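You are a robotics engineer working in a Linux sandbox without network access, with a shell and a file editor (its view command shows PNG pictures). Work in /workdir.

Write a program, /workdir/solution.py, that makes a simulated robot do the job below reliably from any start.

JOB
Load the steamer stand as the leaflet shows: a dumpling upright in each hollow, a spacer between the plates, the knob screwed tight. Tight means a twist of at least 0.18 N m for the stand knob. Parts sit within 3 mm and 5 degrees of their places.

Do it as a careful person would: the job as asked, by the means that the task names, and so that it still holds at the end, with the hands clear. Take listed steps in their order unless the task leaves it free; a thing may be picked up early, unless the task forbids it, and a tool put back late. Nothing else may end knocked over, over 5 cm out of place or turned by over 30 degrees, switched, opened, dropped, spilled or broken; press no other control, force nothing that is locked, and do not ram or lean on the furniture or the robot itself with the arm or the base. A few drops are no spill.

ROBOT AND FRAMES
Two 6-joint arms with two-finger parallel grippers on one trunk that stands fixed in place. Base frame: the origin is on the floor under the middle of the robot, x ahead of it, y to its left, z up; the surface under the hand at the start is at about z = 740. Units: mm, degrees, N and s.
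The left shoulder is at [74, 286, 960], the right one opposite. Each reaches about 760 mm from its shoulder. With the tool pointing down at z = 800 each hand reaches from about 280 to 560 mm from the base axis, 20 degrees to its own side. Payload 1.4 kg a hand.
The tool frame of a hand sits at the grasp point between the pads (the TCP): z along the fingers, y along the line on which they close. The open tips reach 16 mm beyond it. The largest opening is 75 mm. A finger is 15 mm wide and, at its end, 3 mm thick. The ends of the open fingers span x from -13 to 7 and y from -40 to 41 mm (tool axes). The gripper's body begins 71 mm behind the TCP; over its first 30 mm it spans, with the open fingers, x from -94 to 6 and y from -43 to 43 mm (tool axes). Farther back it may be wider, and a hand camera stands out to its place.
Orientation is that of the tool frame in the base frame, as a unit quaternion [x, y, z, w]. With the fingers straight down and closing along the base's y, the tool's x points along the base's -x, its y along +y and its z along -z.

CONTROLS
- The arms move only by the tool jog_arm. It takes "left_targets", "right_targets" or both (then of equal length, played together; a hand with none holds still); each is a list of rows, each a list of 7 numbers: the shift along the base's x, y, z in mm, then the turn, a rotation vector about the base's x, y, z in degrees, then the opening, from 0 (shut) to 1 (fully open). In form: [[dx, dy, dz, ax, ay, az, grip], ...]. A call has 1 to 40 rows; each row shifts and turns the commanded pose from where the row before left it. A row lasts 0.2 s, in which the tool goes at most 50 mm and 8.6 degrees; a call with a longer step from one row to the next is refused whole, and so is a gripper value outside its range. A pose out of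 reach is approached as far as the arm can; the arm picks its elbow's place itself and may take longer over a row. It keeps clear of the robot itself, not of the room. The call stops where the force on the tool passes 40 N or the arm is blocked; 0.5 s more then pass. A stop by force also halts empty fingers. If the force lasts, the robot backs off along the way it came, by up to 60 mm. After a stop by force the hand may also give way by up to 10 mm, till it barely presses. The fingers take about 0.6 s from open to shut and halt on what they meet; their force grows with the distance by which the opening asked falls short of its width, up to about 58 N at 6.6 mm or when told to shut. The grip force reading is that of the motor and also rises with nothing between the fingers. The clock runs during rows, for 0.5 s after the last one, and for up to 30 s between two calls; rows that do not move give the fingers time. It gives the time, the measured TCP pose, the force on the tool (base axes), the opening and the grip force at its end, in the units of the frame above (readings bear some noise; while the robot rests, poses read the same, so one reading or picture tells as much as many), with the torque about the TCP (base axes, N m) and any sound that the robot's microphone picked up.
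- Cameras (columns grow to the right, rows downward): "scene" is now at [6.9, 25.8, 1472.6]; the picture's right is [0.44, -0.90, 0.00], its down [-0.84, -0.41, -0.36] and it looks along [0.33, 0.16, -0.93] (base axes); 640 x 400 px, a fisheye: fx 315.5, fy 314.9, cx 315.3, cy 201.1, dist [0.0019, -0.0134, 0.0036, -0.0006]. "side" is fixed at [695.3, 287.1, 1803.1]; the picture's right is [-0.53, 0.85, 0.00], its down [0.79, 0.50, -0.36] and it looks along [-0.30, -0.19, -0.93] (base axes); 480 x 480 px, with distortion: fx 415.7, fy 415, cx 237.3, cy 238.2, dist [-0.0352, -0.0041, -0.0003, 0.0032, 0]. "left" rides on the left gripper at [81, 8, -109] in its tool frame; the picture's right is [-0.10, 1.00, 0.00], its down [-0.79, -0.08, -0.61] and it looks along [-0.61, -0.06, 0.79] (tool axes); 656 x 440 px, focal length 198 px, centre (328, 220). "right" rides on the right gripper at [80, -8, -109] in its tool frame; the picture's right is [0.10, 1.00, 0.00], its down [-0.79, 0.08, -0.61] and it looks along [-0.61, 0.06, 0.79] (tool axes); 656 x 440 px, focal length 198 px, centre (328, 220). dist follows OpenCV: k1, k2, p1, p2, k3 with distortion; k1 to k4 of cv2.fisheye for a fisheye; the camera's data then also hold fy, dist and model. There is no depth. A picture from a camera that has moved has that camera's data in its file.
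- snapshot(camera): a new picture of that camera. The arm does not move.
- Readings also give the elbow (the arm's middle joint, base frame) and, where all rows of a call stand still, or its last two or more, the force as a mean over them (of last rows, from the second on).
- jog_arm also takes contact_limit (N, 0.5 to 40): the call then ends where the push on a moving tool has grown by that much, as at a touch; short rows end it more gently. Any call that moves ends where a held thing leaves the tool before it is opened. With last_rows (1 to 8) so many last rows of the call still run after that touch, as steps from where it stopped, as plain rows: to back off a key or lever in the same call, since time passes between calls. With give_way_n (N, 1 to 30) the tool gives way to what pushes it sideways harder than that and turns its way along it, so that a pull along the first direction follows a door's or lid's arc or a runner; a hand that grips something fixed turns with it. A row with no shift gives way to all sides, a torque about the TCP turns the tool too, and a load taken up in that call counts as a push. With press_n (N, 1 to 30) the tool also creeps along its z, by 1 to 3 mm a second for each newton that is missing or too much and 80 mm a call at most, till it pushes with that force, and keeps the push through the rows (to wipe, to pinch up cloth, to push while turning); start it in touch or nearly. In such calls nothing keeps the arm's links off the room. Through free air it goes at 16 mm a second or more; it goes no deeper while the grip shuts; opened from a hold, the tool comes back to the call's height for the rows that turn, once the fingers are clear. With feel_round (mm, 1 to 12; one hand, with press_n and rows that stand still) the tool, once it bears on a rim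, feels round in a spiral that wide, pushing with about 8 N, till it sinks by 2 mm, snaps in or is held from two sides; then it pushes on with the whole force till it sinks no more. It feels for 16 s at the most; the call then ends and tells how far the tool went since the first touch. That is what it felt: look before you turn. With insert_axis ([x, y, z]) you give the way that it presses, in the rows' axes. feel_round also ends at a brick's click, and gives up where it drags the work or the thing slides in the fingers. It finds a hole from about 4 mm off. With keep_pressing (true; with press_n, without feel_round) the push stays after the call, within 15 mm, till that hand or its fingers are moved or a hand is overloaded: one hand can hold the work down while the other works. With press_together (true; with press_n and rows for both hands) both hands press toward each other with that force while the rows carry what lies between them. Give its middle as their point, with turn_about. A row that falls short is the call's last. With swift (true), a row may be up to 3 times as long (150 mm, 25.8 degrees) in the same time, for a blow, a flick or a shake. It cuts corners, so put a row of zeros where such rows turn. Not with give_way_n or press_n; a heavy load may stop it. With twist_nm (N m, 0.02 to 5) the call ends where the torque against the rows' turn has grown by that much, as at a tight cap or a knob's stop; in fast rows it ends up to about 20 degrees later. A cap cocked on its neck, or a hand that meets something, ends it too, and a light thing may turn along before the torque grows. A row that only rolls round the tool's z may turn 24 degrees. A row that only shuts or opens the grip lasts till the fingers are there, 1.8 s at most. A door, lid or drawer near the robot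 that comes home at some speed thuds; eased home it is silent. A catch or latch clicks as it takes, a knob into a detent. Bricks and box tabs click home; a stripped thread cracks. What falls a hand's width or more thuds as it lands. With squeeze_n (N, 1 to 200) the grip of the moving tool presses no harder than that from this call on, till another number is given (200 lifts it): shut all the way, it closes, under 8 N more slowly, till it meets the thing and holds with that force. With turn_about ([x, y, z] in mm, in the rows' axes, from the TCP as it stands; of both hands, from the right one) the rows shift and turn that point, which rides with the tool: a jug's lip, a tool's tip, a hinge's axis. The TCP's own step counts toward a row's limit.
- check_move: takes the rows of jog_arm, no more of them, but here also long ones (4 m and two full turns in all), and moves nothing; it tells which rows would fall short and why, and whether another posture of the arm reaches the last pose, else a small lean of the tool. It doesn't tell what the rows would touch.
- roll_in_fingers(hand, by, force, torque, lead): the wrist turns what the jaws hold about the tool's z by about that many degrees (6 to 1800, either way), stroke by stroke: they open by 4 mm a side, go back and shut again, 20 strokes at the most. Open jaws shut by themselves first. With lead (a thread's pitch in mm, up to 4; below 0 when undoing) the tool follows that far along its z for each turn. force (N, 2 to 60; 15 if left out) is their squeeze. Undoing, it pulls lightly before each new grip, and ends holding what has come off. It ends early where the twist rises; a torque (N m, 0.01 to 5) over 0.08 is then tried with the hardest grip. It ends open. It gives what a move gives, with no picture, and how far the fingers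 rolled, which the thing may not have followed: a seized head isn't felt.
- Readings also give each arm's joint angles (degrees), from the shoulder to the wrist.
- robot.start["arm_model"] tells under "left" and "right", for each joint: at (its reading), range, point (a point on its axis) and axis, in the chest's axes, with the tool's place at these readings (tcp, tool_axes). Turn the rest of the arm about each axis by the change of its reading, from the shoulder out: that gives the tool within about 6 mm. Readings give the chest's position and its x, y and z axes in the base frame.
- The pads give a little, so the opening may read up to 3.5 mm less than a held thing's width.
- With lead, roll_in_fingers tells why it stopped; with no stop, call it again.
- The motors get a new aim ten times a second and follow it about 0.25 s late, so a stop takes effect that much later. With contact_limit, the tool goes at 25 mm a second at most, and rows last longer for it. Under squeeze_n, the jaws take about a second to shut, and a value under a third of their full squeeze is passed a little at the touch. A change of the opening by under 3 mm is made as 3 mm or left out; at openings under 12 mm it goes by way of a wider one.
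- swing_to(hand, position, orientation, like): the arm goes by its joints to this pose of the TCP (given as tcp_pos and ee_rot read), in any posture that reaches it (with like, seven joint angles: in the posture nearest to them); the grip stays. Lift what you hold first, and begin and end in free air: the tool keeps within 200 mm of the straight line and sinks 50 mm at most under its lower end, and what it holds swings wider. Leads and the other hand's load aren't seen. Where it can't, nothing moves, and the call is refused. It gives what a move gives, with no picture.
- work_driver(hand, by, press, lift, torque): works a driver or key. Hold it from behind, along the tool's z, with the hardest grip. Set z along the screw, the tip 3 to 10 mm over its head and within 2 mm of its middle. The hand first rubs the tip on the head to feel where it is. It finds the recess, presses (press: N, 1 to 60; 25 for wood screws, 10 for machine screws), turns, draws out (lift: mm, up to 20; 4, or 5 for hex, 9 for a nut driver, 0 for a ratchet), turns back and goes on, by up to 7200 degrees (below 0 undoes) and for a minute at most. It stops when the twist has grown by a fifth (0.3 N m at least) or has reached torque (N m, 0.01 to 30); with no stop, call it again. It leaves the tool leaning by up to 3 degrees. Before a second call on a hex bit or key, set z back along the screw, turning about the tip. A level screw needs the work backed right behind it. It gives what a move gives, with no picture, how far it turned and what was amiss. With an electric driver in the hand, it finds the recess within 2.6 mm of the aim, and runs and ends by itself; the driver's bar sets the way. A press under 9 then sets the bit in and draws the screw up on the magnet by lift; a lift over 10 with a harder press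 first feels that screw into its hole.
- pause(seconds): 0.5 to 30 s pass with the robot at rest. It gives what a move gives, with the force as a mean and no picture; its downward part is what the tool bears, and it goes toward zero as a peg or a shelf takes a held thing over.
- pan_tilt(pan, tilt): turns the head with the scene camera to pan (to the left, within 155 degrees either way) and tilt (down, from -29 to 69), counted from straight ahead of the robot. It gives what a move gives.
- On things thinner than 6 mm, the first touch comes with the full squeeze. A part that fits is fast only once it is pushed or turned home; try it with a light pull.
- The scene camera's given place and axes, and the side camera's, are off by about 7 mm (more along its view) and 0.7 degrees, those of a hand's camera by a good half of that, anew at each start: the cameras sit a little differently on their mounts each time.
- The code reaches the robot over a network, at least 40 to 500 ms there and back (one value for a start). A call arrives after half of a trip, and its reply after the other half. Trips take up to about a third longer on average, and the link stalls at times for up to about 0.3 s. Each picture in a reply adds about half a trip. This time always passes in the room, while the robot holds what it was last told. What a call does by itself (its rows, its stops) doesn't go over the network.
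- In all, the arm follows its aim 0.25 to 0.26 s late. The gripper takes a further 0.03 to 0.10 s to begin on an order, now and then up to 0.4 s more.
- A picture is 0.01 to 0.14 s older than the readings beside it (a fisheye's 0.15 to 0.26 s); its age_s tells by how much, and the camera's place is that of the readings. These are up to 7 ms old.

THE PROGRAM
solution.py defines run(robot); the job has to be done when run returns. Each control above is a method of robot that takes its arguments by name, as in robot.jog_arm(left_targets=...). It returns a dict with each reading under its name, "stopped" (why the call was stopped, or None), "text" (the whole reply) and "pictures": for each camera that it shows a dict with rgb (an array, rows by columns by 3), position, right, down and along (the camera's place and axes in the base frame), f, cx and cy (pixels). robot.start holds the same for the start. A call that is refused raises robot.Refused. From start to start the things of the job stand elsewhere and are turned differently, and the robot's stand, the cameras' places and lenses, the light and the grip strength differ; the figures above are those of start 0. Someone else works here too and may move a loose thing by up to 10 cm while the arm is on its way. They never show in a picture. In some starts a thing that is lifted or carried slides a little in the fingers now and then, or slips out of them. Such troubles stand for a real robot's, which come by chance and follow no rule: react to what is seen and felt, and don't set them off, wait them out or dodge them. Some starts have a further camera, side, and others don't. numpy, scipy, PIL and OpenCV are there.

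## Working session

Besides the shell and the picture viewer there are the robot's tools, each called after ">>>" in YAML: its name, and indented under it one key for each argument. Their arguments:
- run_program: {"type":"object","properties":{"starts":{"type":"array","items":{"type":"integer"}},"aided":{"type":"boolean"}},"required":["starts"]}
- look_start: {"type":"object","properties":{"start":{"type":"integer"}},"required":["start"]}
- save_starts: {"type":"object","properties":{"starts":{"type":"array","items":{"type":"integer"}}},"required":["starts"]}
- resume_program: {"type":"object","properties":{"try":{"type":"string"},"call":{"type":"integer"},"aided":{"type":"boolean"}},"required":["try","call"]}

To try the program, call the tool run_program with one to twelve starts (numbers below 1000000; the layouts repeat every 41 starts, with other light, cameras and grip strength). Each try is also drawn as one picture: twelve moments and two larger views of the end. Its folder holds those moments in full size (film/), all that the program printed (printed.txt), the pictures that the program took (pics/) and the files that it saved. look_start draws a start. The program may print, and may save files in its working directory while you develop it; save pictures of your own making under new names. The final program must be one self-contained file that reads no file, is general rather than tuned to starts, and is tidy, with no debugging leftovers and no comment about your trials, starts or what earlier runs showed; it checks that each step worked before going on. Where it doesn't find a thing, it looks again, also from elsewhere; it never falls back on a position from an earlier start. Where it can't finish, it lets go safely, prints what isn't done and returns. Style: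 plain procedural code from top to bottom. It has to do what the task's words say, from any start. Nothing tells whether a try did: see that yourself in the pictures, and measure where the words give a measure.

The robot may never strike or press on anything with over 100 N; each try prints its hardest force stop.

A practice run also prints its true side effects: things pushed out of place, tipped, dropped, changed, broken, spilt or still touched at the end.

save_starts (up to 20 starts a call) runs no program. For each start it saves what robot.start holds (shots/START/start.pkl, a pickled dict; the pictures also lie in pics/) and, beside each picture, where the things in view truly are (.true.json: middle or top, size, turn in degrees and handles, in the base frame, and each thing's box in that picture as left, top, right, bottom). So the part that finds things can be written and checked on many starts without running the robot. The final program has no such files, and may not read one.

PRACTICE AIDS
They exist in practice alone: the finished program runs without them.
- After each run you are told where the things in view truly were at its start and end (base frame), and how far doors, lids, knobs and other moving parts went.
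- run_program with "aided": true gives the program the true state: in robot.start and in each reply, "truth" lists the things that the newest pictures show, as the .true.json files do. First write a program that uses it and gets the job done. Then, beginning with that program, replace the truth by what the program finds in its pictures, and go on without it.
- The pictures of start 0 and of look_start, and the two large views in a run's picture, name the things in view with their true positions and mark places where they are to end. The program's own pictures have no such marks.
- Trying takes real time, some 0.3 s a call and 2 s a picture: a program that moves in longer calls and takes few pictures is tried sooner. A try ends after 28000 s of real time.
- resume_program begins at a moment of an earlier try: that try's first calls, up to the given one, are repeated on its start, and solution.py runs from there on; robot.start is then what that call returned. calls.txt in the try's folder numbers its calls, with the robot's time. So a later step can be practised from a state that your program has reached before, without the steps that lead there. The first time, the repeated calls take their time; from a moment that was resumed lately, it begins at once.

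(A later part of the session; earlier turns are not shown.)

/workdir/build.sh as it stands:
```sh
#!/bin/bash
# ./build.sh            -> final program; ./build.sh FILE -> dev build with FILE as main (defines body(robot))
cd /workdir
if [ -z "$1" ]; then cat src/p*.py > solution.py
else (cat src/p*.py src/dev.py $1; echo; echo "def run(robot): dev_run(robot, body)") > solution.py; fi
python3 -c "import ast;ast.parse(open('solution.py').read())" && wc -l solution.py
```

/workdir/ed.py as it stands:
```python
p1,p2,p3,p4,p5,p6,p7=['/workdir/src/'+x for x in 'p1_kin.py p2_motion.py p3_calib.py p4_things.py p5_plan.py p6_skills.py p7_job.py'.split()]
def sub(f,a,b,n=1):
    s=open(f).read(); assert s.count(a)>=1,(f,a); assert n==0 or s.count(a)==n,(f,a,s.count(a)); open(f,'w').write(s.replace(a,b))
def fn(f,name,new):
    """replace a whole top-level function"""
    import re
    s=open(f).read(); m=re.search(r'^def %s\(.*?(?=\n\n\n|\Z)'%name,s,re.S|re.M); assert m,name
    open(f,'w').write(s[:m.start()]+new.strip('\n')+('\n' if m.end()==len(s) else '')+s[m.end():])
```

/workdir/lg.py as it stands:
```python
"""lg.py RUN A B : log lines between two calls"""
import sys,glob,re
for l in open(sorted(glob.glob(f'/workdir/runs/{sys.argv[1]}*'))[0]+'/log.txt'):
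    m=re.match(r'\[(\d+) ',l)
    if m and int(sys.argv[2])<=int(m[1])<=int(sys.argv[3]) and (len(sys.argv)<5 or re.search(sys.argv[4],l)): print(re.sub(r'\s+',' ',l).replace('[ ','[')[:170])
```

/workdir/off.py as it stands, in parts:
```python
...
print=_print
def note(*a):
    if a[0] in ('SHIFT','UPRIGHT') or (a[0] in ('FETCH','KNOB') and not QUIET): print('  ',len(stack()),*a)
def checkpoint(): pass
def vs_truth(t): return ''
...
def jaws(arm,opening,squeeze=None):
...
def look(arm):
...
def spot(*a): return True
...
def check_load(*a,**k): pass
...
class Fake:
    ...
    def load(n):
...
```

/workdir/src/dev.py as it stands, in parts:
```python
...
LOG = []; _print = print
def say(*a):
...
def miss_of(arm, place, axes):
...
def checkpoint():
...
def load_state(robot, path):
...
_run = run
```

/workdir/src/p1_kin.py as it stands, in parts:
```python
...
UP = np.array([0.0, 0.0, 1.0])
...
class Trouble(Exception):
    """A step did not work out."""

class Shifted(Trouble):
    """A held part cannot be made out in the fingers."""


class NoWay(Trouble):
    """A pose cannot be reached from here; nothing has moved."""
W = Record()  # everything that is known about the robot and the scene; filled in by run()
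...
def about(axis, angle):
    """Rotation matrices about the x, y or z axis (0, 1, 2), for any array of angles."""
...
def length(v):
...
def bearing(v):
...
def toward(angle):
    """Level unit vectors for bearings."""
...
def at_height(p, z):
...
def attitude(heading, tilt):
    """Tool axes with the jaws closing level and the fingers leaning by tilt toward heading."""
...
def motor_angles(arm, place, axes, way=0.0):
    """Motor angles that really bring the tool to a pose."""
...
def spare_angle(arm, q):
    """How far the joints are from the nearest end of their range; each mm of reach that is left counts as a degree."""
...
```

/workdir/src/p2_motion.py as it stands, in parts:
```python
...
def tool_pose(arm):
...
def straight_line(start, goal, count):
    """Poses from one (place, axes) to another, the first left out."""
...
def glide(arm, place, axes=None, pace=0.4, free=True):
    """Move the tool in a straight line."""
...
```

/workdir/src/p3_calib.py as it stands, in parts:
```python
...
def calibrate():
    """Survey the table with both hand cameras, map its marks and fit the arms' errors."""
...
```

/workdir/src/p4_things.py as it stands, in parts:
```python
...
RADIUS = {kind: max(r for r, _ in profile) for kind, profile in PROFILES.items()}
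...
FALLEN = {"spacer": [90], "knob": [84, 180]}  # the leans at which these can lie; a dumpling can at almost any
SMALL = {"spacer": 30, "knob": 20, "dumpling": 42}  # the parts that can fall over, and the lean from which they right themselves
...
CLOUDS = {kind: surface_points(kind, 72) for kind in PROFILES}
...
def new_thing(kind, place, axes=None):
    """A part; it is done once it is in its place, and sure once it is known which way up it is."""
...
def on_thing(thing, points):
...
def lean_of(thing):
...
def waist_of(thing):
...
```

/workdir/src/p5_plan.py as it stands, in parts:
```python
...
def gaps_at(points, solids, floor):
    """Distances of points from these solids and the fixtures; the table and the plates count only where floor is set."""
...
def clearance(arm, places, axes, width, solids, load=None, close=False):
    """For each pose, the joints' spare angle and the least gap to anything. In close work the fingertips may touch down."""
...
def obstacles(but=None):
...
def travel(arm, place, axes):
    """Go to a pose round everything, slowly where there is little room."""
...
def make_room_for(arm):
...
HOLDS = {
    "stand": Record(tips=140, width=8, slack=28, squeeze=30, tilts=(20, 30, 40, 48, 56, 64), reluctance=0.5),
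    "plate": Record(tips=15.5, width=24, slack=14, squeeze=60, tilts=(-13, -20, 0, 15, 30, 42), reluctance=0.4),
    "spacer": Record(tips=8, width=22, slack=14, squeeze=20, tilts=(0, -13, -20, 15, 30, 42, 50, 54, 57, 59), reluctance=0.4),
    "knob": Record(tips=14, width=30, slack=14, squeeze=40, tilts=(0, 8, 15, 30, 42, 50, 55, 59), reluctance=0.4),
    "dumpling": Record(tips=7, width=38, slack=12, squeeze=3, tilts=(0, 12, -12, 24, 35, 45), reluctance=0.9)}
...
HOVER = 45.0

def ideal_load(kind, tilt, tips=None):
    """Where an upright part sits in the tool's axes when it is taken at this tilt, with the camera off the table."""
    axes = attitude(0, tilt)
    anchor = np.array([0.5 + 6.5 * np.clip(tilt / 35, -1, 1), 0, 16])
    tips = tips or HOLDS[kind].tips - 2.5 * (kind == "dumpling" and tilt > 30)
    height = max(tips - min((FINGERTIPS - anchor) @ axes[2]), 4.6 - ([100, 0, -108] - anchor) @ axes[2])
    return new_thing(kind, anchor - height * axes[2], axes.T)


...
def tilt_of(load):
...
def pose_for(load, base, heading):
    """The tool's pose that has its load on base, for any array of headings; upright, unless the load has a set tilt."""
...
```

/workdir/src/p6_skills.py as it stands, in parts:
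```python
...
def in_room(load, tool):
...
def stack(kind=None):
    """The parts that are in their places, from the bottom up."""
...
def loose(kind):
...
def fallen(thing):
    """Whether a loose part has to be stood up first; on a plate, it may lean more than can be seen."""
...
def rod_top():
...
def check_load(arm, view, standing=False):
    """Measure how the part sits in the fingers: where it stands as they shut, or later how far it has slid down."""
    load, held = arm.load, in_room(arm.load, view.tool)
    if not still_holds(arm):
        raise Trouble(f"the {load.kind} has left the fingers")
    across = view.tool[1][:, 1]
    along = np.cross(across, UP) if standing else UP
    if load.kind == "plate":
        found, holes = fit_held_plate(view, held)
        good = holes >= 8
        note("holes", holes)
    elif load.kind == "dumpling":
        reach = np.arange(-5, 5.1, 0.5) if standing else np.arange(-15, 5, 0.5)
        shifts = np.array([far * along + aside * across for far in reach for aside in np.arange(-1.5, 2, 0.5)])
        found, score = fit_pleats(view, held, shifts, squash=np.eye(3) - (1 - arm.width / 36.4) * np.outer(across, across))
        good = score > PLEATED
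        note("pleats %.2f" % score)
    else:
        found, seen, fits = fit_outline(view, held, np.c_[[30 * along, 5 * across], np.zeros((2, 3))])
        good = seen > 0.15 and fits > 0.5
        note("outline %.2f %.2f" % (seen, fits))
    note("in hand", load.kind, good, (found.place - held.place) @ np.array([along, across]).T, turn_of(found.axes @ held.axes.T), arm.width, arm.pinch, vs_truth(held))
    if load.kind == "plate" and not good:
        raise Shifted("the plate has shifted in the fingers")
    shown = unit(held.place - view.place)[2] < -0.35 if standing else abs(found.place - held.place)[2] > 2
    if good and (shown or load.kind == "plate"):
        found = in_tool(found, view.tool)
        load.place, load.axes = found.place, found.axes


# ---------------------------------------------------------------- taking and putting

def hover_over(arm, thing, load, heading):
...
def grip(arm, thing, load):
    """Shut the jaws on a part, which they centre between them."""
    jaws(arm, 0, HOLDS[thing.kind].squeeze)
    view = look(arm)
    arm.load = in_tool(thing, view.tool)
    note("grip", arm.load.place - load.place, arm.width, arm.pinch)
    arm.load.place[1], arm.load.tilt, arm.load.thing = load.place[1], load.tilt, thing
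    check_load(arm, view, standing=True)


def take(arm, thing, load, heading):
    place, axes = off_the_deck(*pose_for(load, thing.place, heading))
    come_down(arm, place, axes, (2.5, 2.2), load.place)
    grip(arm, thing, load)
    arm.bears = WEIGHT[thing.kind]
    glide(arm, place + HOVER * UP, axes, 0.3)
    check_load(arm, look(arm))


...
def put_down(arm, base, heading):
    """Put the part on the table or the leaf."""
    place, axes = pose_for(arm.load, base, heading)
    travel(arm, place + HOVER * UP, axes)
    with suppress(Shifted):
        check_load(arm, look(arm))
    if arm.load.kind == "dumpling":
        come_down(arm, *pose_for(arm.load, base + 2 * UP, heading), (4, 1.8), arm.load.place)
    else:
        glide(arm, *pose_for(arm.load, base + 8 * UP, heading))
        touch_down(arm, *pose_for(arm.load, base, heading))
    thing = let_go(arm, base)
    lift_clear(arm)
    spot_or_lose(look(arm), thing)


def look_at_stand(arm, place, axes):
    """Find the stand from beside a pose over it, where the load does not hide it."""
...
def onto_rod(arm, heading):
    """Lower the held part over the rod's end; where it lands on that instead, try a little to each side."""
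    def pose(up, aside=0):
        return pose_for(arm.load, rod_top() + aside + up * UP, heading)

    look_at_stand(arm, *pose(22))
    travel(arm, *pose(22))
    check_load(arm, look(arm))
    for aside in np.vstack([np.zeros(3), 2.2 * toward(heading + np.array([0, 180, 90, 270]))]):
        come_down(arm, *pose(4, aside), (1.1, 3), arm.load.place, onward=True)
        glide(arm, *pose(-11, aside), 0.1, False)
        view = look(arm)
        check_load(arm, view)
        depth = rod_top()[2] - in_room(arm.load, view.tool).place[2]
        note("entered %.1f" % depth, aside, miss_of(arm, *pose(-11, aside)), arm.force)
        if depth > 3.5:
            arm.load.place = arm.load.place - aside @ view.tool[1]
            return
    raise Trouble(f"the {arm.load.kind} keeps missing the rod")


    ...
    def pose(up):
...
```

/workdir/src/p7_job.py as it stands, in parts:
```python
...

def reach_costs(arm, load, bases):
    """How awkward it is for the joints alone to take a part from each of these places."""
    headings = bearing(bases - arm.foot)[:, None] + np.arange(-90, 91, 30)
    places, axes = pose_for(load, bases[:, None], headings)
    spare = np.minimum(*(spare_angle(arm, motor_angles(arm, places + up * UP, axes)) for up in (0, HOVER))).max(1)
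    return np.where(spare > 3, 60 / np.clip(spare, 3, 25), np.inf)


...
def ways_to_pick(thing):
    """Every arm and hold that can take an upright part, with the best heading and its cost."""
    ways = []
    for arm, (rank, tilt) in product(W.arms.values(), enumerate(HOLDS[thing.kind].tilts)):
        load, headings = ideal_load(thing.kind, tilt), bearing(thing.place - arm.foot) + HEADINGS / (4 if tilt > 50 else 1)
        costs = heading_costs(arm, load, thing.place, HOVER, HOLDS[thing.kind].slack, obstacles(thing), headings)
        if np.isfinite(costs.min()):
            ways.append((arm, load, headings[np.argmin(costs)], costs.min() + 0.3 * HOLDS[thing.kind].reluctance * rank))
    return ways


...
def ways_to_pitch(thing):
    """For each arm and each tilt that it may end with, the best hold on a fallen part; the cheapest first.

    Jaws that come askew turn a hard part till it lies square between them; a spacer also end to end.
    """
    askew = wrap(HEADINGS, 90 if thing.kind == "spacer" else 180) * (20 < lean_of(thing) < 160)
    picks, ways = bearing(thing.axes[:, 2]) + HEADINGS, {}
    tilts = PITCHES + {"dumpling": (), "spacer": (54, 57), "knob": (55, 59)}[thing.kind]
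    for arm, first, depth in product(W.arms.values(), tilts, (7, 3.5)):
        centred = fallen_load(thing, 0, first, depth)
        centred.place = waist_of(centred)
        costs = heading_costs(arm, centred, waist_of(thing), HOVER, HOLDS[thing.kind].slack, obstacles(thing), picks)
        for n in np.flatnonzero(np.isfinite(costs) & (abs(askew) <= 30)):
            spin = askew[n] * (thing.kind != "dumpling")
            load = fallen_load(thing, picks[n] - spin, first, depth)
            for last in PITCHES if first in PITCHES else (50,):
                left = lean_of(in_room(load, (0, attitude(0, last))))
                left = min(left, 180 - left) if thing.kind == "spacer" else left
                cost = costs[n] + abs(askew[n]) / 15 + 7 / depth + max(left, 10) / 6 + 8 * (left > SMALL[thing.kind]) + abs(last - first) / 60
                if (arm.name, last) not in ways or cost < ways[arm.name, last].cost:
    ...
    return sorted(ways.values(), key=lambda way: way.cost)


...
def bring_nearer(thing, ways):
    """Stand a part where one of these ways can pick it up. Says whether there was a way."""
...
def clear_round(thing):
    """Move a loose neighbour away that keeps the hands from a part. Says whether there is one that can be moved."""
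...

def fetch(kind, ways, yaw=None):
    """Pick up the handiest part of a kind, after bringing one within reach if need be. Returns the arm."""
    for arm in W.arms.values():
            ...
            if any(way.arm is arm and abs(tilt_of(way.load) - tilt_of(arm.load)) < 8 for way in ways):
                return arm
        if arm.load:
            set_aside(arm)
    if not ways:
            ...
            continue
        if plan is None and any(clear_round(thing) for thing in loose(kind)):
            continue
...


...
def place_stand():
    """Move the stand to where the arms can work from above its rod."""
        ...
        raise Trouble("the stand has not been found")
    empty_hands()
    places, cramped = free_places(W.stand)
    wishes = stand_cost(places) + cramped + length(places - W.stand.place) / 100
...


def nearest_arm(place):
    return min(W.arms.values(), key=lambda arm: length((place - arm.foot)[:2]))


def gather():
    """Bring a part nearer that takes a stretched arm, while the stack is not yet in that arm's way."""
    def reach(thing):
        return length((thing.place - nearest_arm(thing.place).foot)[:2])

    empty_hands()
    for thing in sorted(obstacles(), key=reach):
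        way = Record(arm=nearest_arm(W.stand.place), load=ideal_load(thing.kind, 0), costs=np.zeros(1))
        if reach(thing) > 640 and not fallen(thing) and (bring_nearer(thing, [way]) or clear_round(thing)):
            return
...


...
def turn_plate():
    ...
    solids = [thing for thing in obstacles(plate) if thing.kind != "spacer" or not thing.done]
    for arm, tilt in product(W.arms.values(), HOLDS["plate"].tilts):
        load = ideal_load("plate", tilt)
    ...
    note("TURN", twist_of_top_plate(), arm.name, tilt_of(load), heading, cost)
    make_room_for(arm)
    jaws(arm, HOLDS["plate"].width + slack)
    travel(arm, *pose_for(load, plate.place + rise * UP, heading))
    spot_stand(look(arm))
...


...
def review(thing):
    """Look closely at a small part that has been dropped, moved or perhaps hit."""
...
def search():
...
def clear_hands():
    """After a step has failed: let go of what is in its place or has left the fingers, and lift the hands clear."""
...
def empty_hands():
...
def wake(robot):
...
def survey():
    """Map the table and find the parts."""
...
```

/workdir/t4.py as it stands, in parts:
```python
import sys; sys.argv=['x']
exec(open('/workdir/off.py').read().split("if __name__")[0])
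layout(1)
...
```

```bash
cd /workdir && python - <<'EOF'
from ed import *
sub(p1,'''class Shifted(Trouble):
    """A held part cannot be made out in the fingers."""


''','')
sub(p6,'''    with suppress(Shifted):
        check_load(arm, look(arm))
''','''    check_load(arm, look(arm))
''')
sub(p6,'''    if load.kind == "plate" and not good:
        raise Shifted("the plate has shifted in the fingers")
''','')
sub(p6,'''        load.place, load.axes = found.place, found.axes


# ---------------------------------------------------------------- taking''','''        load.place, load.axes = found.place, found.axes
    return good


# ---------------------------------------------------------------- taking''')
sub(p6,'''    """Measure how the part sits in the fingers: where it stands as they shut, or later how far it has slid down."""''',
'''    """Measure how the part sits in the fingers: where it stands as they shut, or later how far it has slid down. Says whether that worked."""''')
sub(p6,'''    look_at_stand(arm, *pose(22))
    travel(arm, *pose(22))
    check_load(arm, look(arm))
''','''    def depth():
        if not check_load(arm, look(arm)) and arm.load.kind == "plate":
            raise Trouble("the plate has shifted in the fingers")
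        return rod_top()[2] - in_room(arm.load, tool_pose(arm)).place[2]

    look_at_stand(arm, *pose(22))
    travel(arm, *pose(22))
    depth()
''')
sub(p6,'''        view = look(arm)
        check_load(arm, view)
        depth = rod_top()[2] - in_room(arm.load, view.tool).place[2]
        note("entered %.1f" % depth, aside, miss_of(arm, *pose(-11, aside)), arm.force)
        if depth > 3.5:
            arm.load.place = arm.load.place - aside @ view.tool[1]
            return
''','''        entered = depth()
        note("entered %.1f" % entered, aside, miss_of(arm, *pose(-11, aside)), arm.force)
        if entered > 3.5:
            arm.load.place = arm.load.place - aside @ tool_pose(arm)[1]
            return
''')
sub(p6,'''    place, axes = pose_for(arm.load, base, heading)
    travel(arm, place + HOVER * UP, axes)
''','''    place, axes = pose_for(arm.load, base, heading)
    make_room_for(arm)
    travel(arm, place + HOVER * UP, axes)
''')
sub(p7,'''                return arm
        if arm.load:''','''                make_room_for(arm)
                return arm
        if arm.load:''')
sub(p5,'tilts=(-13, -20, 0, 15, 30, 42), reluctance','tilts=(-13, -20, 0, 15, 30, 42, 50, 55), reluctance')
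sub(p7,'''    for arm, tilt in product(W.arms.values(), HOLDS["plate"].tilts):''','''    for arm, tilt in product(W.arms.values(), HOLDS["plate"].tilts[:6]):''')
sub(p7,'''def fetch(kind, ways, yaw=None):''','''def drag_poses(arm, thing, tilt, roll, aside):
    """Poses for dragging a part: the hand level, rolled on its side, over the part, on its top, and after the pull."""
    heading, top = bearing(thing.place - arm.foot), on_thing(thing, CLOUDS[thing.kind])[:, 2].max()
    rolled = attitude(heading, tilt) @ about(2, roll)
    touch = at_height(waist_of(thing), top) + 0.6 * RADIUS[thing.kind] * toward(heading) - 16 * rolled[:, 2] + 3 * UP
    back = touch - 60 * toward(heading) + 90 * UP
    places = [back, back, touch + 18 * UP, touch, touch - 55 * toward(heading + aside)]
    return list(zip(places, [attitude(heading, tilt)] + 4 * [rolled]))


def drag_in(thing):
    """Pull a small part nearer that is too far off to be gripped, with a finger's back on its top. Says whether there was a way."""
    arm, options = nearest_arm(thing.place), []
    if thing.kind not in SMALL or reach_to(thing) < 660:
        return False
    for way in product(range(60, 81, 4), (90, -90), (0, 25, -25)):
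        poses = drag_poses(arm, thing, *way)
        places, axes = (np.concatenate(part) for part in zip(*(straight_line(a, b, 6) for a, b in zip(poses, poses[1:]))))
        spare, gaps = clearance(arm, places, axes, 0, obstacles(thing))
        track = waist_of(thing) + places[-6:] - poses[3][0]
        room = gaps_at(track, obstacles(thing), np.zeros(6, bool)).min() - RADIUS[thing.kind]
        if spare.min() > 1.5 and min(gaps.min(), room) > 3:
            options.append((25 / min(spare.min(), 15) + 40 / min(gaps.min(), room, 14) + abs(way[2]) / 50, way))
    if not options:
        return False
    way, before = min(options)[1], reach_to(thing)
    note("DRAG", thing.kind, thing.place, arm.name, way, min(options)[0])
    make_room_for(arm)
    jaws(arm, 0, 20)
    level, rolled, over = drag_poses(arm, thing, *way)[:3]
    travel(arm, *level)
    glide(arm, *rolled, 0.7)
    glide(arm, *over)
    if spot(look(arm), thing):
        over, touch, end = drag_poses(arm, thing, *way)[2:]
        glide(arm, *over)
        arm.bears = -0.3
        for place, axes in (touch, end):
            glide(arm, place - 2 * UP, axes, 0.15, False)
            note("drag", miss_of(arm, place, axes), arm.force, vs_truth(thing))
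        arm.bears, thing.place = 0.0, thing.place + end[0] - touch[0]
        glide(arm, end[0] + 25 * UP)
    glide(arm, *rolled)
    glide(arm, *level, 0.7)
    thing.sure = False
    review(thing)
    if reach_to(thing) > before - 10:
        raise Trouble(f"the {thing.kind} has not come nearer")
    return True


def fetch(kind, ways, yaw=None):''')
sub(p7,'''def nearest_arm(place):
    return min(W.arms.values(), key=lambda arm: length((place - arm.foot)[:2]))


''','')
sub(p7,'''def reach_costs(arm, load, bases):''','''def nearest_arm(place):
    return min(W.arms.values(), key=lambda arm: length((place - arm.foot)[:2]))


def reach_to(thing):
    return length((waist_of(thing) - nearest_arm(thing.place).foot)[:2])


def reach_costs(arm, load, bases):''')
sub(p7,'''    def reach(thing):
        return length((thing.place - nearest_arm(thing.place).foot)[:2])

    empty_hands()
    for thing in sorted(obstacles(), key=reach):''','''    empty_hands()
    for thing in sorted(obstacles(), key=reach_to):''')
sub(p7,'''        if reach(thing) > 640 and not fallen(thing) and (bring_nearer(thing, [way]) or clear_round(thing)):''',
'''        if reach_to(thing) > 640 and not fallen(thing) and (bring_nearer(thing, [way]) or clear_round(thing) or drag_in(thing)):''')
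sub(p7,'''        if plan is None and any(clear_round(thing) for thing in loose(kind)):''','''        if plan is None and any(clear_round(thing) or drag_in(thing) for thing in loose(kind)):''')
sub('/workdir/off.py',"a[0] in ('SHIFT','UPRIGHT')","a[0] in ('SHIFT','UPRIGHT','DRAG')")
EOF
ls runs/02[367]_start24/state* | head -5; ls runs/0[34]*_start9/state_0[01]* | tail -3; sed -n '/^def review/,/^def welcome/p' src/p7_job.py | head -3; python off.py $(ls runs/027_start24/state_00* | head -1) -q 2>&1 | tail
```

```text
runs/023_start24/state_00_43.pkl
runs/023_start24/state_00_61.pkl
runs/023_start24/state_01_61.pkl
runs/023_start24/state_02_86.pkl
runs/023_start24/state_03_105.pkl
runs/040_start9/state_01_107.pkl
runs/040_start9/state_01_63.pkl
runs/040_start9/state_01_86.pkl
def review(thing):
    """Look closely at a small part that has been dropped, moved or perhaps hit."""
    view = next(views_of(waist_of(thing)), None)ls: cannot access 'runs/027_start24/state_00*': No such file or directory
```

```bash
cd /workdir && cat > g15.py <<'EOF'
import off,glob
from off import *
off.spot_or_lose=lambda *a:True
for kind,P in (('knob',(775,-152)),('knob',(790,-152)),('knob',(800,-152)),('spacer',(770,-100)),('spacer',(785,-100))):
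    load_state(Fake(None),'runs/040_start9/state_01_63.pkl')
    t=max(loose(kind),key=reach_to); t.place=np.array([*P,740.]); t0=time.time()
    print(kind,'reach %.0f'%reach_to(t),[(o.kind,o.place[:2].round()) for o in obstacles(t) if length(o.place-t.place)<130])
    try: print('  ',drag_in(t),t.place,'%.1fs'%(time.time()-t0),[round(tilt_of(l)) for a,l,h,c in ways_to_pick(t)])
    except Trouble as e: print('  ',e)
EOF
python g15.py 2>&1 | tail -20
```

```text
knob reach 730 []
   1 DRAG knob [ 775. -152.  740.] right (60, -90, 0) 4.523809523809524
Traceback (most recent call last):
  File "/workdir/g15.py", line 8, in <module>
    try: print('  ',drag_in(t),t.place,'%.1fs'%(time.time()-t0),[round(tilt_of(l)) for a,l,h,c in ways_to_pick(t)])
                    ~~~~~~~^^^
  File "solution.py", line 2178, in drag_in
  File "/workdir/off.py", line 20, in jaws
    arm.opening=opening; arm.width=opening or HOLDS[KIND[0]].width; arm.pinch=4; ROWS[0]+=7; return arm.width
                                              ~~~~~^^^^^^^^^
KeyError: None
```

```bash
cd /workdir && sed -i 's/arm.width=opening or HOLDS\[KIND\[0\]\].width;/arm.width=opening or (HOLDS[KIND[0]].width if KIND[0] and sys._getframe(1).f_code.co_name!="drag_in" else 0);/' off.py && python g15.py 2>&1 | tail -20
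```

```text
knob reach 730 []
   1 DRAG knob [ 775. -152.  740.] right (60, -90, 0) 4.523809523809524
   True [ 721.14 -163.15  740.  ] 1.0s [50, 55, 59]
knob reach 745 []
   1 DRAG knob [ 790. -152.  740.] right (72, -90, 0) 4.523809523809524
   True [ 736.1  -162.93  740.  ] 1.0s [50, 55, 59]
knob reach 755 []
   1 DRAG knob [ 800. -152.  740.] right (76, -90, 0) 6.628395261559533
   True [ 746.07 -162.79  740.  ] 0.9s [55, 59]
spacer reach 738 []
   1 DRAG spacer [ 770. -100.  740.] right (64, -90, 0) 4.523809523809524
   True [ 717.06 -114.91  740.  ] 1.0s [50, 54, 57, 59]
spacer reach 752 []
   1 DRAG spacer [ 785. -100.  740.] right (72, -90, 0) 5.858534827057102
   True [ 731.98 -114.63  740.  ] 1.0s [54, 57, 59]
```

```bash
cd /workdir && cat > ex13.py <<'EOF'
def body(robot):
    global reach_to
    wake(robot); calibrate(); survey()
    while not stack():
        checkpoint()
        try: place_stand()
        except Trouble as e: say(e); clear_hands(); search()
    real=reach_to; reach_to=lambda t: real(t)+60
    for thing in sorted(loose('knob')+loose('spacer'),key=real):
        checkpoint(); p=thing.place.copy(); r=real(thing)
        try:
            ok=drag_in(thing); say('DRAGGED',ok,thing.kind,'reach %.0f -> %.0f'%(r,real(thing)),thing.place-p,lean_of(thing),vs_truth(thing))
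        except Trouble as e:
            say('DRAGGED trouble',e)
            with suppress(Trouble): clear_hands(); search()
    checkpoint(); clear_hands()
EOF
./build.sh ex13.py
```

```text
2661 solution.py
```

>>> run_program:
  starts: [65,50,42]
  aided: true

```text
start 65: the program ran to its end; ended at 353 s after 129 calls; force stops 0; side effects: none; picture: runs/045_start65/film.png
truly, at the start (base frame, mm): steamer stand middle [591.0, 83.0, 824.0], turned -111.0 degrees; steamer plate middle [446.0, 265.0, 754.0], turned -90.0 degrees; rice dumpling middle [417.0, -84.0, 764.0], turned -96.0 degrees; rice dumpling middle [410.0, -151.0, 764.0], turned -59.0 degrees; rice dumpling middle [402.0, -219.0, 764.0], turned -22.0 degrees; rice dumpling middle [395.0, -287.0, 764.0], turned 15.0 degrees; brass spacer middle [729.0, 14.0, 752.0], turned 85.0 degrees; steamer plate middle [477.0, 488.0, 754.0], turned -85.0 degrees; rice dumpling middle [485.0, -91.0, 764.0], turned -59.0 degrees; rice dumpling middle [477.0, -159.0, 764.0], turned -22.0 degrees; rice dumpling middle [470.0, -227.0, 764.0], turned 15.0 degrees; rice dumpling middle [463.0, -294.0, 764.0], turned 52.0 degrees; brass spacer middle [700.0, -127.0, 752.0], turned -88.0 degrees; steamer plate middle [651.0, 380.0, 754.0], turned -41.0 degrees; rice dumpling middle [552.0, -99.0, 764.0], turned -22.0 degrees; rice dumpling middle [545.0, -166.0, 764.0], turned 15.0 degrees
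truly, at the end (base frame, mm): steamer stand middle [403.0, 90.0, 824.0], turned -118.0 degrees; steamer plate middle [446.0, 265.0, 754.0], turned -90.0 degrees; rice dumpling middle [417.0, -84.0, 764.0], turned -96.0 degrees; rice dumpling middle [410.0, -151.0, 764.0], turned -59.0 degrees; rice dumpling middle [402.0, -219.0, 764.0], turned -22.0 degrees; rice dumpling middle [395.0, -287.0, 764.0], turned 15.0 degrees; brass spacer middle [720.0, 16.0, 752.0], turned 90.0 degrees; steamer plate middle [477.0, 488.0, 754.0], turned -85.0 degrees; rice dumpling middle [485.0, -91.0, 764.0], turned -59.0 degrees; rice dumpling middle [477.0, -159.0, 764.0], turned -22.0 degrees; rice dumpling middle [470.0, -227.0, 764.0], turned 15.0 degrees; rice dumpling middle [463.0, -294.0, 764.0], turned 52.0 degrees; brass spacer middle [689.0, -132.0, 750.0], turned -47.0 degrees; steamer plate middle [651.0, 380.0, 754.0], turned -41.0 degrees; rice dumpling middle [552.0, -99.0, 764.0], turned -22.0 degrees; rice dumpling middle [545.0, -166.0, 764.0], turned 15.0 degrees
real 188 cpu 29

start 50: the program ran to its end; ended at 305 s after 114 calls; force stops 0; side effects: none; picture: runs/045_start50/film.png
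truly, at the start (base frame, mm): steamer stand middle [515.0, 225.0, 824.0], turned -57.0 degrees; steamer plate middle [396.0, 415.0, 754.0], turned -90.0 degrees; rice dumpling middle [369.0, 75.0, 764.0], turned -91.0 degrees; rice dumpling middle [368.0, 8.0, 764.0], turned -54.0 degrees; rice dumpling middle [367.0, -60.0, 764.0], turned -17.0 degrees; rice dumpling middle [365.0, -128.0, 764.0], turned 20.0 degrees; brass spacer middle [620.0, 78.0, 752.0], turned -36.0 degrees; steamer plate middle [439.0, 647.0, 754.0], turned -89.0 degrees; rice dumpling middle [437.0, 74.0, 764.0], turned -54.0 degrees; rice dumpling middle [436.0, 6.0, 764.0], turned -17.0 degrees; rice dumpling middle [435.0, -62.0, 764.0], turned 20.0 degrees; rice dumpling middle [433.0, -130.0, 764.0], turned 57.0 degrees; brass spacer middle [688.0, 41.0, 752.0], turned -124.0 degrees; steamer plate middle [568.0, 515.0, 754.0], turned -50.0 degrees; rice dumpling middle [505.0, 73.0, 764.0], turned -17.0 degrees; rice dumpling middle [504.0, 5.0, 764.0], turned 20.0 degrees
truly, at the end (base frame, mm): steamer stand middle [363.0, 221.0, 824.0], turned -58.0 degrees; steamer plate middle [396.0, 415.0, 754.0], turned -90.0 degrees; rice dumpling middle [369.0, 75.0, 764.0], turned -91.0 degrees; rice dumpling middle [368.0, 8.0, 764.0], turned -54.0 degrees; rice dumpling middle [367.0, -60.0, 764.0], turned -17.0 degrees; rice dumpling middle [365.0, -128.0, 764.0], turned 20.0 degrees; brass spacer middle [601.0, 77.0, 752.0], turned -36.0 degrees; steamer plate middle [439.0, 647.0, 754.0], turned -89.0 degrees; rice dumpling middle [437.0, 74.0, 764.0], turned -54.0 degrees; rice dumpling middle [436.0, 6.0, 764.0], turned -17.0 degrees; rice dumpling middle [435.0, -62.0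, 764.0], turned 20.0 degrees; rice dumpling middle [433.0, -130.0, 764.0], turned 57.0 degrees; brass spacer middle [688.0, 41.0, 752.0], turned -123.0 degrees; steamer plate middle [568.0, 515.0, 754.0], turned -50.0 degrees; rice dumpling middle [505.0, 73.0, 764.0], turned -17.0 degrees; rice dumpling middle [504.0, 5.0, 764.0], turned 20.0 degrees
real 172 cpu 28

start 42: the program ran to its end; ended at 302 s after 110 calls; force stops 0; side effects: none; picture: runs/045_start42/film.png
truly, at the start (base frame, mm): steamer stand middle [531.0, 56.0, 824.0], turned -94.0 degrees; steamer plate middle [395.0, 244.0, 754.0], turned -78.0 degrees; rice dumpling middle [365.0, -96.0, 764.0], turned -89.0 degrees; rice dumpling middle [367.0, -164.0, 764.0], turned -52.0 degrees; rice dumpling middle [368.0, -232.0, 764.0], turned -15.0 degrees; rice dumpling middle [370.0, -300.0, 764.0], turned 22.0 degrees; brass spacer middle [714.0, 39.0, 752.0], turned 58.0 degrees; steamer plate middle [396.0, 465.0, 754.0], turned -70.0 degrees; rice dumpling middle [433.0, -94.0, 764.0], turned -52.0 degrees; rice dumpling middle [435.0, -162.0, 764.0], turned -15.0 degrees; rice dumpling middle [436.0, -230.0, 764.0], turned 22.0 degrees; rice dumpling middle [438.0, -298.0, 764.0], turned 59.0 degrees; brass spacer middle [685.0, -156.0, 752.0], turned -118.0 degrees; steamer plate middle [578.0, 367.0, 754.0], turned -44.0 degrees; rice dumpling middle [501.0, -92.0, 764.0], turned -15.0 degrees; rice dumpling middle [503.0, -160.0, 764.0], turned 22.0 degrees
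truly, at the end (base frame, mm): steamer stand middle [351.0, 64.0, 824.0], turned -107.0 degrees; steamer plate middle [395.0, 244.0, 754.0], turned -78.0 degrees; rice dumpling middle [365.0, -96.0, 764.0], turned -89.0 degrees; rice dumpling middle [367.0, -164.0, 764.0], turned -52.0 degrees; rice dumpling middle [368.0, -232.0, 764.0], turned -15.0 degrees; rice dumpling middle [370.0, -300.0, 764.0], turned 22.0 degrees; brass spacer middle [714.0, 39.0, 752.0], turned 58.0 degrees; steamer plate middle [396.0, 465.0, 754.0], turned -70.0 degrees; rice dumpling middle [433.0, -94.0, 764.0], turned -52.0 degrees; rice dumpling middle [435.0, -162.0, 764.0], turned -15.0 degrees; rice dumpling middle [436.0, -230.0, 764.0], turned 22.0 degrees; rice dumpling middle [438.0, -298.0, 764.0], turned 59.0 degrees; brass spacer middle [672.0, -162.0, 750.0], turned -63.0 degrees; steamer plate middle [578.0, 367.0, 754.0], turned -44.0 degrees; rice dumpling middle [501.0, -92.0, 764.0], turned -15.0 degrees; rice dumpling middle [503.0, -160.0, 764.0], turned 22.0 degrees
real 160 cpu 27
```

```bash
cd /workdir && for s in 65 50 42; do echo == $s; python lg.py 045_start$s 44 999 'DRAG|drag|spot (knob|spacer)|PRINT|Trace' | cut -c1-160; grep -A8 Traceback runs/045_start$s/log.txt; done
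```

```text
== 65
[65 161s] DRAG spacer [698.02 -128.47 740. ] right (60, 90, 25) 6.033110653666958 
[72 192s] spot spacer True (array([697.64, -128.55, 740. ]), array([-0.38, -0.08, 0. ]), 0) 1.00 1.00 0.00 doubt 0.34 T [2.4 1.5 0. ] tilt 0 
[74 196s] drag [1.32 -2.97 -0.15 -0.04 0.1 -0.35] [-2.8 -0.8 4. ] T [2.4 1.5 0. ] tilt 0 
[75 201s] drag [-10. -1.45 -22.54 -0.81 3.36 0.07] [1.7 0.8 -0.5] T [2.4 1.5 0. ] tilt 0 
[82 218s] spot spacer False False 1.00 0.05 0.00 doubt 0.25 T [33.5 31.9 -2. ] tilt 90 
[82 218s] DRAGGED trouble the spacer is not where it was 
[88 226s] spot spacer True (array([676.66, -139.49, 751. ]), array([-11.17, -4.38, 11. ]), 90) 1.00 0.51 0.00 doubt 0.16 T [2.6 0.4 -1. ] tilt 90 
[88 226s] DRAG spacer [726.51 12.82 740. ] left (60, -90, 0) 4.523809523809524 
[95 255s] spot spacer True (array([725.89, 12.71, 740. ]), array([-0.62, -0.11, 0. ]), 0) 1.00 1.00 0.00 doubt 0.27 T [3.1 1.3 0. ] tilt 0 
[97 259s] drag [-0.57 -0.08 -1.9 -0. 0.08 0.06] [-3.3 1. 3.4] T [3.1 1.3 0. ] tilt 0 
[98 265s] drag [-9.12 3.45 -23.04 1.53 3.26 -0.18] [2.3 -1. -1.5] T [3.1 1.3 0. ] tilt 0 
[105 283s] spot spacer False False 1.00 0.04 0.00 doubt 0.15 T [44.6 -18.5 0. ] tilt 0 
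[105 283s] DRAGGED trouble the spacer is not where it was 
[111 291s] spot spacer True (array([718.22, 14.03, 740. ]), array([-0.3 , 0.36, 0. ]), 0) 1.00 1.00 0.00 doubt 0.18 T [1.8 2. 0. ] tilt 0 
[111 291s] DRAG knob [773.02 -149.88 740. ] right (76, 90, 25) 10.249260413748686 
[118 322s] spot knob True (array([772.55, -149.19, 740. ]), array([-0.47, 0.69, 0. ]), 0) 1.00 1.00 0.00 doubt 0.61 T none 
[120 327s] drag [0.63 -0.56 0.49 0.28 0.24 -0.08] [-4.2 -1.7 4.7] T none 
[121 334s] drag [-4.92 1.43 -16.49 -0.76 2.33 0.45] [3.6 1.7 0.2] T none 
[128 350s] spot knob True (array([775.71, -156.94, 753.26]), array([47.11, 25.31, 13.26]), 84) 1.00 0.67 0.00 doubt 0.21 T none 
[128 350s] DRAGGED True knob reach 729 -> 710 [2.7 -7.06 13.26] 84.0 T none 
== 50
[63 150s] DRAGGED False spacer reach 605 -> 605 [0. 0. 0.] 0.0 T [-3.8 -2.3 0. ] tilt 0 
[63 150s] DRAG knob [637.34 -1.55 740. ] right (60, 90, 25) 5.023809523809524 
[70 181s] spot knob True (array([637.75, -1.64, 740. ]), array([0.41, -0.09, 0. ]), 0) 1.00 0.87 0.00 doubt 0.31 T none 
[72 186s] drag [0.97 0.28 1.02 0.01 -0.65 0.06] [-2.5 -1. 3.5] T none 
[73 190s] drag [-11.76 -4.45 -25.54 -2.03 3.62 0.06] [0.2 1.3 -1.5] T none 
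[80 207s] spot knob False False 1.00 0.10 0.00 doubt 0.20 T none 
[80 207s] DRAGGED trouble the knob is not where it was 
[86 214s] spot knob True (array([637.97, -2.48, 740. ]), array([-0.09, -0.1 , 0. ]), 0) 0.83 0.98 0.00 doubt 0.17 T none 
[86 214s] DRAG spacer [693.36 44.05 740. ] left (60, -90, 25) 7.250665878850253 
[93 243s] spot spacer True (array([690.93, 44.56, 740. ]), array([-2.43, 0.51, 0. ]), 0) 1.00 1.00 0.00 doubt 0.25 T [-2.9 -3.6 0. ] tilt 0 
[95 248s] drag [1.2 0.76 -1.55 0.07 0.21 0. ] [-2. 1.6 3.1] T [-2.9 -3.6 0. ] tilt 0 
[96 254s] drag [-1.75 5.24 -12.69 1.07 1.47 0.62] [2.5 -0.1 -0.5] T [-2.9 -3.6 0. ] tilt 0 
[104 282s] spot spacer False False 1.00 0.00 0.00 doubt 0.25 T [-35. 35.3 0. ] tilt 0 
[104 282s] DRAGGED trouble the spacer is not where it was 
[113 303s] spot spacer True (array([691.05, 43.19, 740. ]), array([0.43, -1.01, 0. ]), 0) 0.85 1.00 0.00 doubt 0.22 T [-3. -2.2 0. ] tilt 0 
== 42
[63 166s] DRAGGED False knob reach 530 -> 530 [0. 0. 0.] 0.0 T none 
[63 166s] DRAG spacer [687.15 -156.04 740. ] right (60, -90, 25) 6.2477688414818076 
[70 197s] spot spacer True (array([683.46, -154.62, 740. ]), array([-3.69, 1.42, 0. ]), 0) 1.00 1.00 0.00 doubt 0.41 T [1.5 -1.4 0. ] tilt 0 
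[72 202s] drag [-0.19 -1.74 -2.43 -0.35 0.27 -0.46] [-1.6 -1. 2.7] T [1.5 -1.4 0. ] tilt 0 
[73 206s] drag [-12.92 -0.07 -22.83 -0.79 4.14 0.08] [1.7 0.6 -0.5] T [1.5 -1.4 0. ] tilt 0 
[80 224s] spot spacer False False 1.00 0.03 0.00 doubt 0.18 T [31.8 26.6 -2. ] tilt 90 
[80 224s] DRAGGED trouble the spacer is not where it was 
[86 233s] spot spacer True (array([659.43, -167.03, 751. ]), array([-10.55, -3.71, 11. ]), 90) 1.00 0.78 0.00 doubt 0.15 T [1.6 0.2 -1. ] tilt 90 
[86 233s] DRAG spacer [715.72 38.26 740. ] left (60, -90, 0) 4.523809523809524 
[93 262s] spot spacer True (array([713.04, 39.76, 740. ]), array([-2.69, 1.5 , 0. ]), 0) 1.00 1.00 0.00 doubt 0.35 T [1. -0.8 0. ] tilt 0 
[95 267s] drag [-0.31 1.25 -1.97 0.05 0.16 0.14] [-3. 1.2 3.8] T [1. -0.8 0. ] tilt 0 
[96 273s] drag [-10.27 3.56 -23.85 1.84 3.44 -0.26] [3.2 -0.7 0. ] T [1. -0.8 0. ] tilt 0 
[103 291s] spot spacer False False 1.00 0.06 0.00 doubt 0.44 T [52.1 -21.1 0. ] tilt 0 
[103 291s] DRAGGED trouble the spacer is not where it was 
[109 299s] spot spacer True (array([713.66, 38.62, 740. ]), array([0.25, -0.07, 0. ]), 0) 1.00 1.00 0.00 doubt 0.37 T [0.3 0.4 0. ] tilt 0 
```

```bash
cd /workdir && grep -n "def least_bend" -B1 -A22 src/p1_kin.py; cat > g15.py <<'EOF'
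import off,glob
from off import *
for r in ('045_start65','045_start50','045_start42','042_start41','042_start55','042_start4','042_start10'):
    load_state(Fake(None),sorted(glob.glob(f'runs/{r}/state_01*'))[0])
    for arm in W.arms.values():
        out=[]
        for tilt in (59,68,76,84):
            load=ideal_load('knob',59); R=np.arange(640,800.); way=12*-arm.side
            tips=at_height(arm.foot,761)+R[:,None]*toward(way); axes=attitude(way,tilt)
            sp=spare_angle(arm,motor_angles(arm,tips-axes@[7,0,16],np.tile(axes,(len(R),1,1))))
            out.append(int(R[sp>1.5].max()))
        print(r,arm.name,out,end=' | ')
    print()
EOF
python g15.py 2>&1 | tail -20
```

```text
185-
186:def least_bend(arm, errors, q):
187-    """The elbow's bend at which the arm reaches farthest.
188-
189-    The shift in the readings is made up by the joints, which falls short as the elbow straightens.
190-    """
191-    rise = np.radians(q[..., 1] - FOLDING[1] * (q[..., 2] - STRAIGHT))
192-    outward = toward(-arm.side * q[..., 0]) @ errors[5, :3] * np.sin(rise)
193-    return np.degrees(np.sqrt(abs(outward) * (1 / UPPER_ARM + 1 / FOREARM))) + 1e-3
194-
195-
196-def real_angles(arm, errors, q, torque, way):
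197-    q = q + joint_error(errors, torque, way)
198-    least = least_bend(arm, errors, q)
199-    bend = np.maximum(q[..., 2] - STRAIGHT, least)
200-    return q + (np.hypot(bend, least ** 2 / bend) - bend)[..., None] * FOLDING
201-
202-
203-def mounting(arm, errors, lean):
204-    """Rotation and shift that carry the arm's nominal frame into the table's."""
205-    rotation = turn(errors[5, 3:] + [lean[0], lean[1], 0])
206-    return rotation, arm.foot - rotation @ arm.foot + errors[5, :3] + [0, 0, lean[2] + np.radians(lean[0]) * arm.foot[1]]
207-
208-
045_start65 left [726, 749, 763, 770] | 045_start65 right [700, 722, 736, 742] | 
045_start50 left [683, 705, 718, 724] | 045_start50 right [728, 751, 764, 771] | 
045_start42 left [728, 750, 764, 770] | 045_start42 right [727, 750, 763, 769] | 
042_start41 left [697, 720, 733, 739] | 042_start41 right [727, 750, 763, 769] | 
042_start55 left [727, 750, 764, 770] | 042_start55 right [728, 750, 764, 770] | 
042_start4 left [727, 750, 763, 769] | 042_start4 right [728, 751, 764, 771] | 
042_start10 left [711, 733, 747, 753] | 042_start10 right [727, 750, 764, 770] | 
```

```bash
cd /workdir && cp src/p7_job.py bak/p7_with_drag.py && python - <<'EOF'
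from ed import *
import re
s=open(p7).read()
a=s.index('def drag_poses'); b=s.index('def fetch(')
open(p7,'w').write(s[:a]+s[b:])
sub(p7,' or clear_round(thing) or drag_in(thing)):',' or clear_round(thing)):')
sub(p7,'any(clear_round(thing) or drag_in(thing) for','any(clear_round(thing) for')
sub(p5,'''    """Where an upright part sits in the tool's axes when it is taken at this tilt, with the camera off the table."""
    axes = attitude(0, tilt)
    anchor = np.array([0.5 + 6.5 * np.clip(tilt / 35, -1, 1), 0, 16])
''','''    """Where an upright part sits in the tool's axes when it is taken at this tilt, with the camera off the table."""
    axes = attitude(0, tilt)
    anchor = np.array([0.5 + 6.5 * np.clip(tilt / 35, -1, 1), 0, 16])
''')
sub(p5,'''    return new_thing(kind, anchor - height * axes[2], axes.T)
''','''    return new_thing(kind, anchor - height * axes[2] + stretch_of(kind, tilt) * axes[0], axes.T)
''')
sub(p5,'''def ideal_load(''','''def stretch_of(kind, tilt):
    """The flattest holds are for the last millimetres of reach: their fingertips stop this far short of a part's axis."""
    return 0.13 * RADIUS[kind] * max(tilt - 57, 0) * (kind in FALLEN)


def ideal_load(''')
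sub(p5,'tilts=(0, 8, 15, 30, 42, 50, 55, 59)','tilts=(0, 8, 15, 30, 42, 50, 54, 57, 59, 60, 61)')
sub(p7,'''            ways.append((arm, load, headings[np.argmin(costs)], costs.min() + 0.3 * HOLDS[thing.kind].reluctance * rank))''',
'''            reluctance = 0.3 * HOLDS[thing.kind].reluctance * rank + stretch_of(thing.kind, tilt)
            ways.append((arm, load, headings[np.argmin(costs)], costs.min() + reluctance))''')
sub(p7,'"knob": (55, 59)}','"knob": (54, 57)}')
EOF
cat > g15.py <<'EOF'
import off,glob
from off import *
for r in ('045_start65','045_start42'):
  for kind in FALLEN:
    load_state(Fake(None),sorted(glob.glob(f'runs/{r}/state_01*'))[0])
    t=max(loose(kind),key=reach_to); W.things=[W.stand,t]; arm=W.arms['right']
    for R in (690,700,710,720,726,732,738,744):
        t.place=at_height(arm.foot+R*toward(12),740)
        w=sorted((c,round(tilt_of(l))) for a,l,h,c in ways_to_pick(t)); print(R,'%d(%d)'%(w[0][1],w[0][0]) if w else '-',end='  ')
    print(r,kind)
EOF
python g15.py 2>&1 | tail; cat > ex13.py <<'EOF'
def body(robot):
    global next_step
    real=next_step
    next_step=lambda: None if W.gathered else real()
    _run(robot)
    say('LEFT',[(t.kind,round(reach_to(t)),round(lean_of(t))) for t in obstacles() if reach_to(t)>600]); _print(LOG[-1])
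EOF
./build.sh ex13.py
```

```text
690 -  700 -  710 -  720 -  726 -  732 -  738 -  744 -  045_start65 spacer
690 60(19)  700 61(21)  710 -  720 -  726 -  732 -  738 -  744 -  045_start65 knob
690 50(6)  700 54(9)  710 57(11)  720 59(14)  726 59(16)  732 -  738 -  744 -  045_start42 spacer
690 54(5)  700 54(6)  710 57(11)  720 59(15)  726 59(17)  732 60(19)  738 61(23)  744 -  045_start42 knob
2606 solution.py
```

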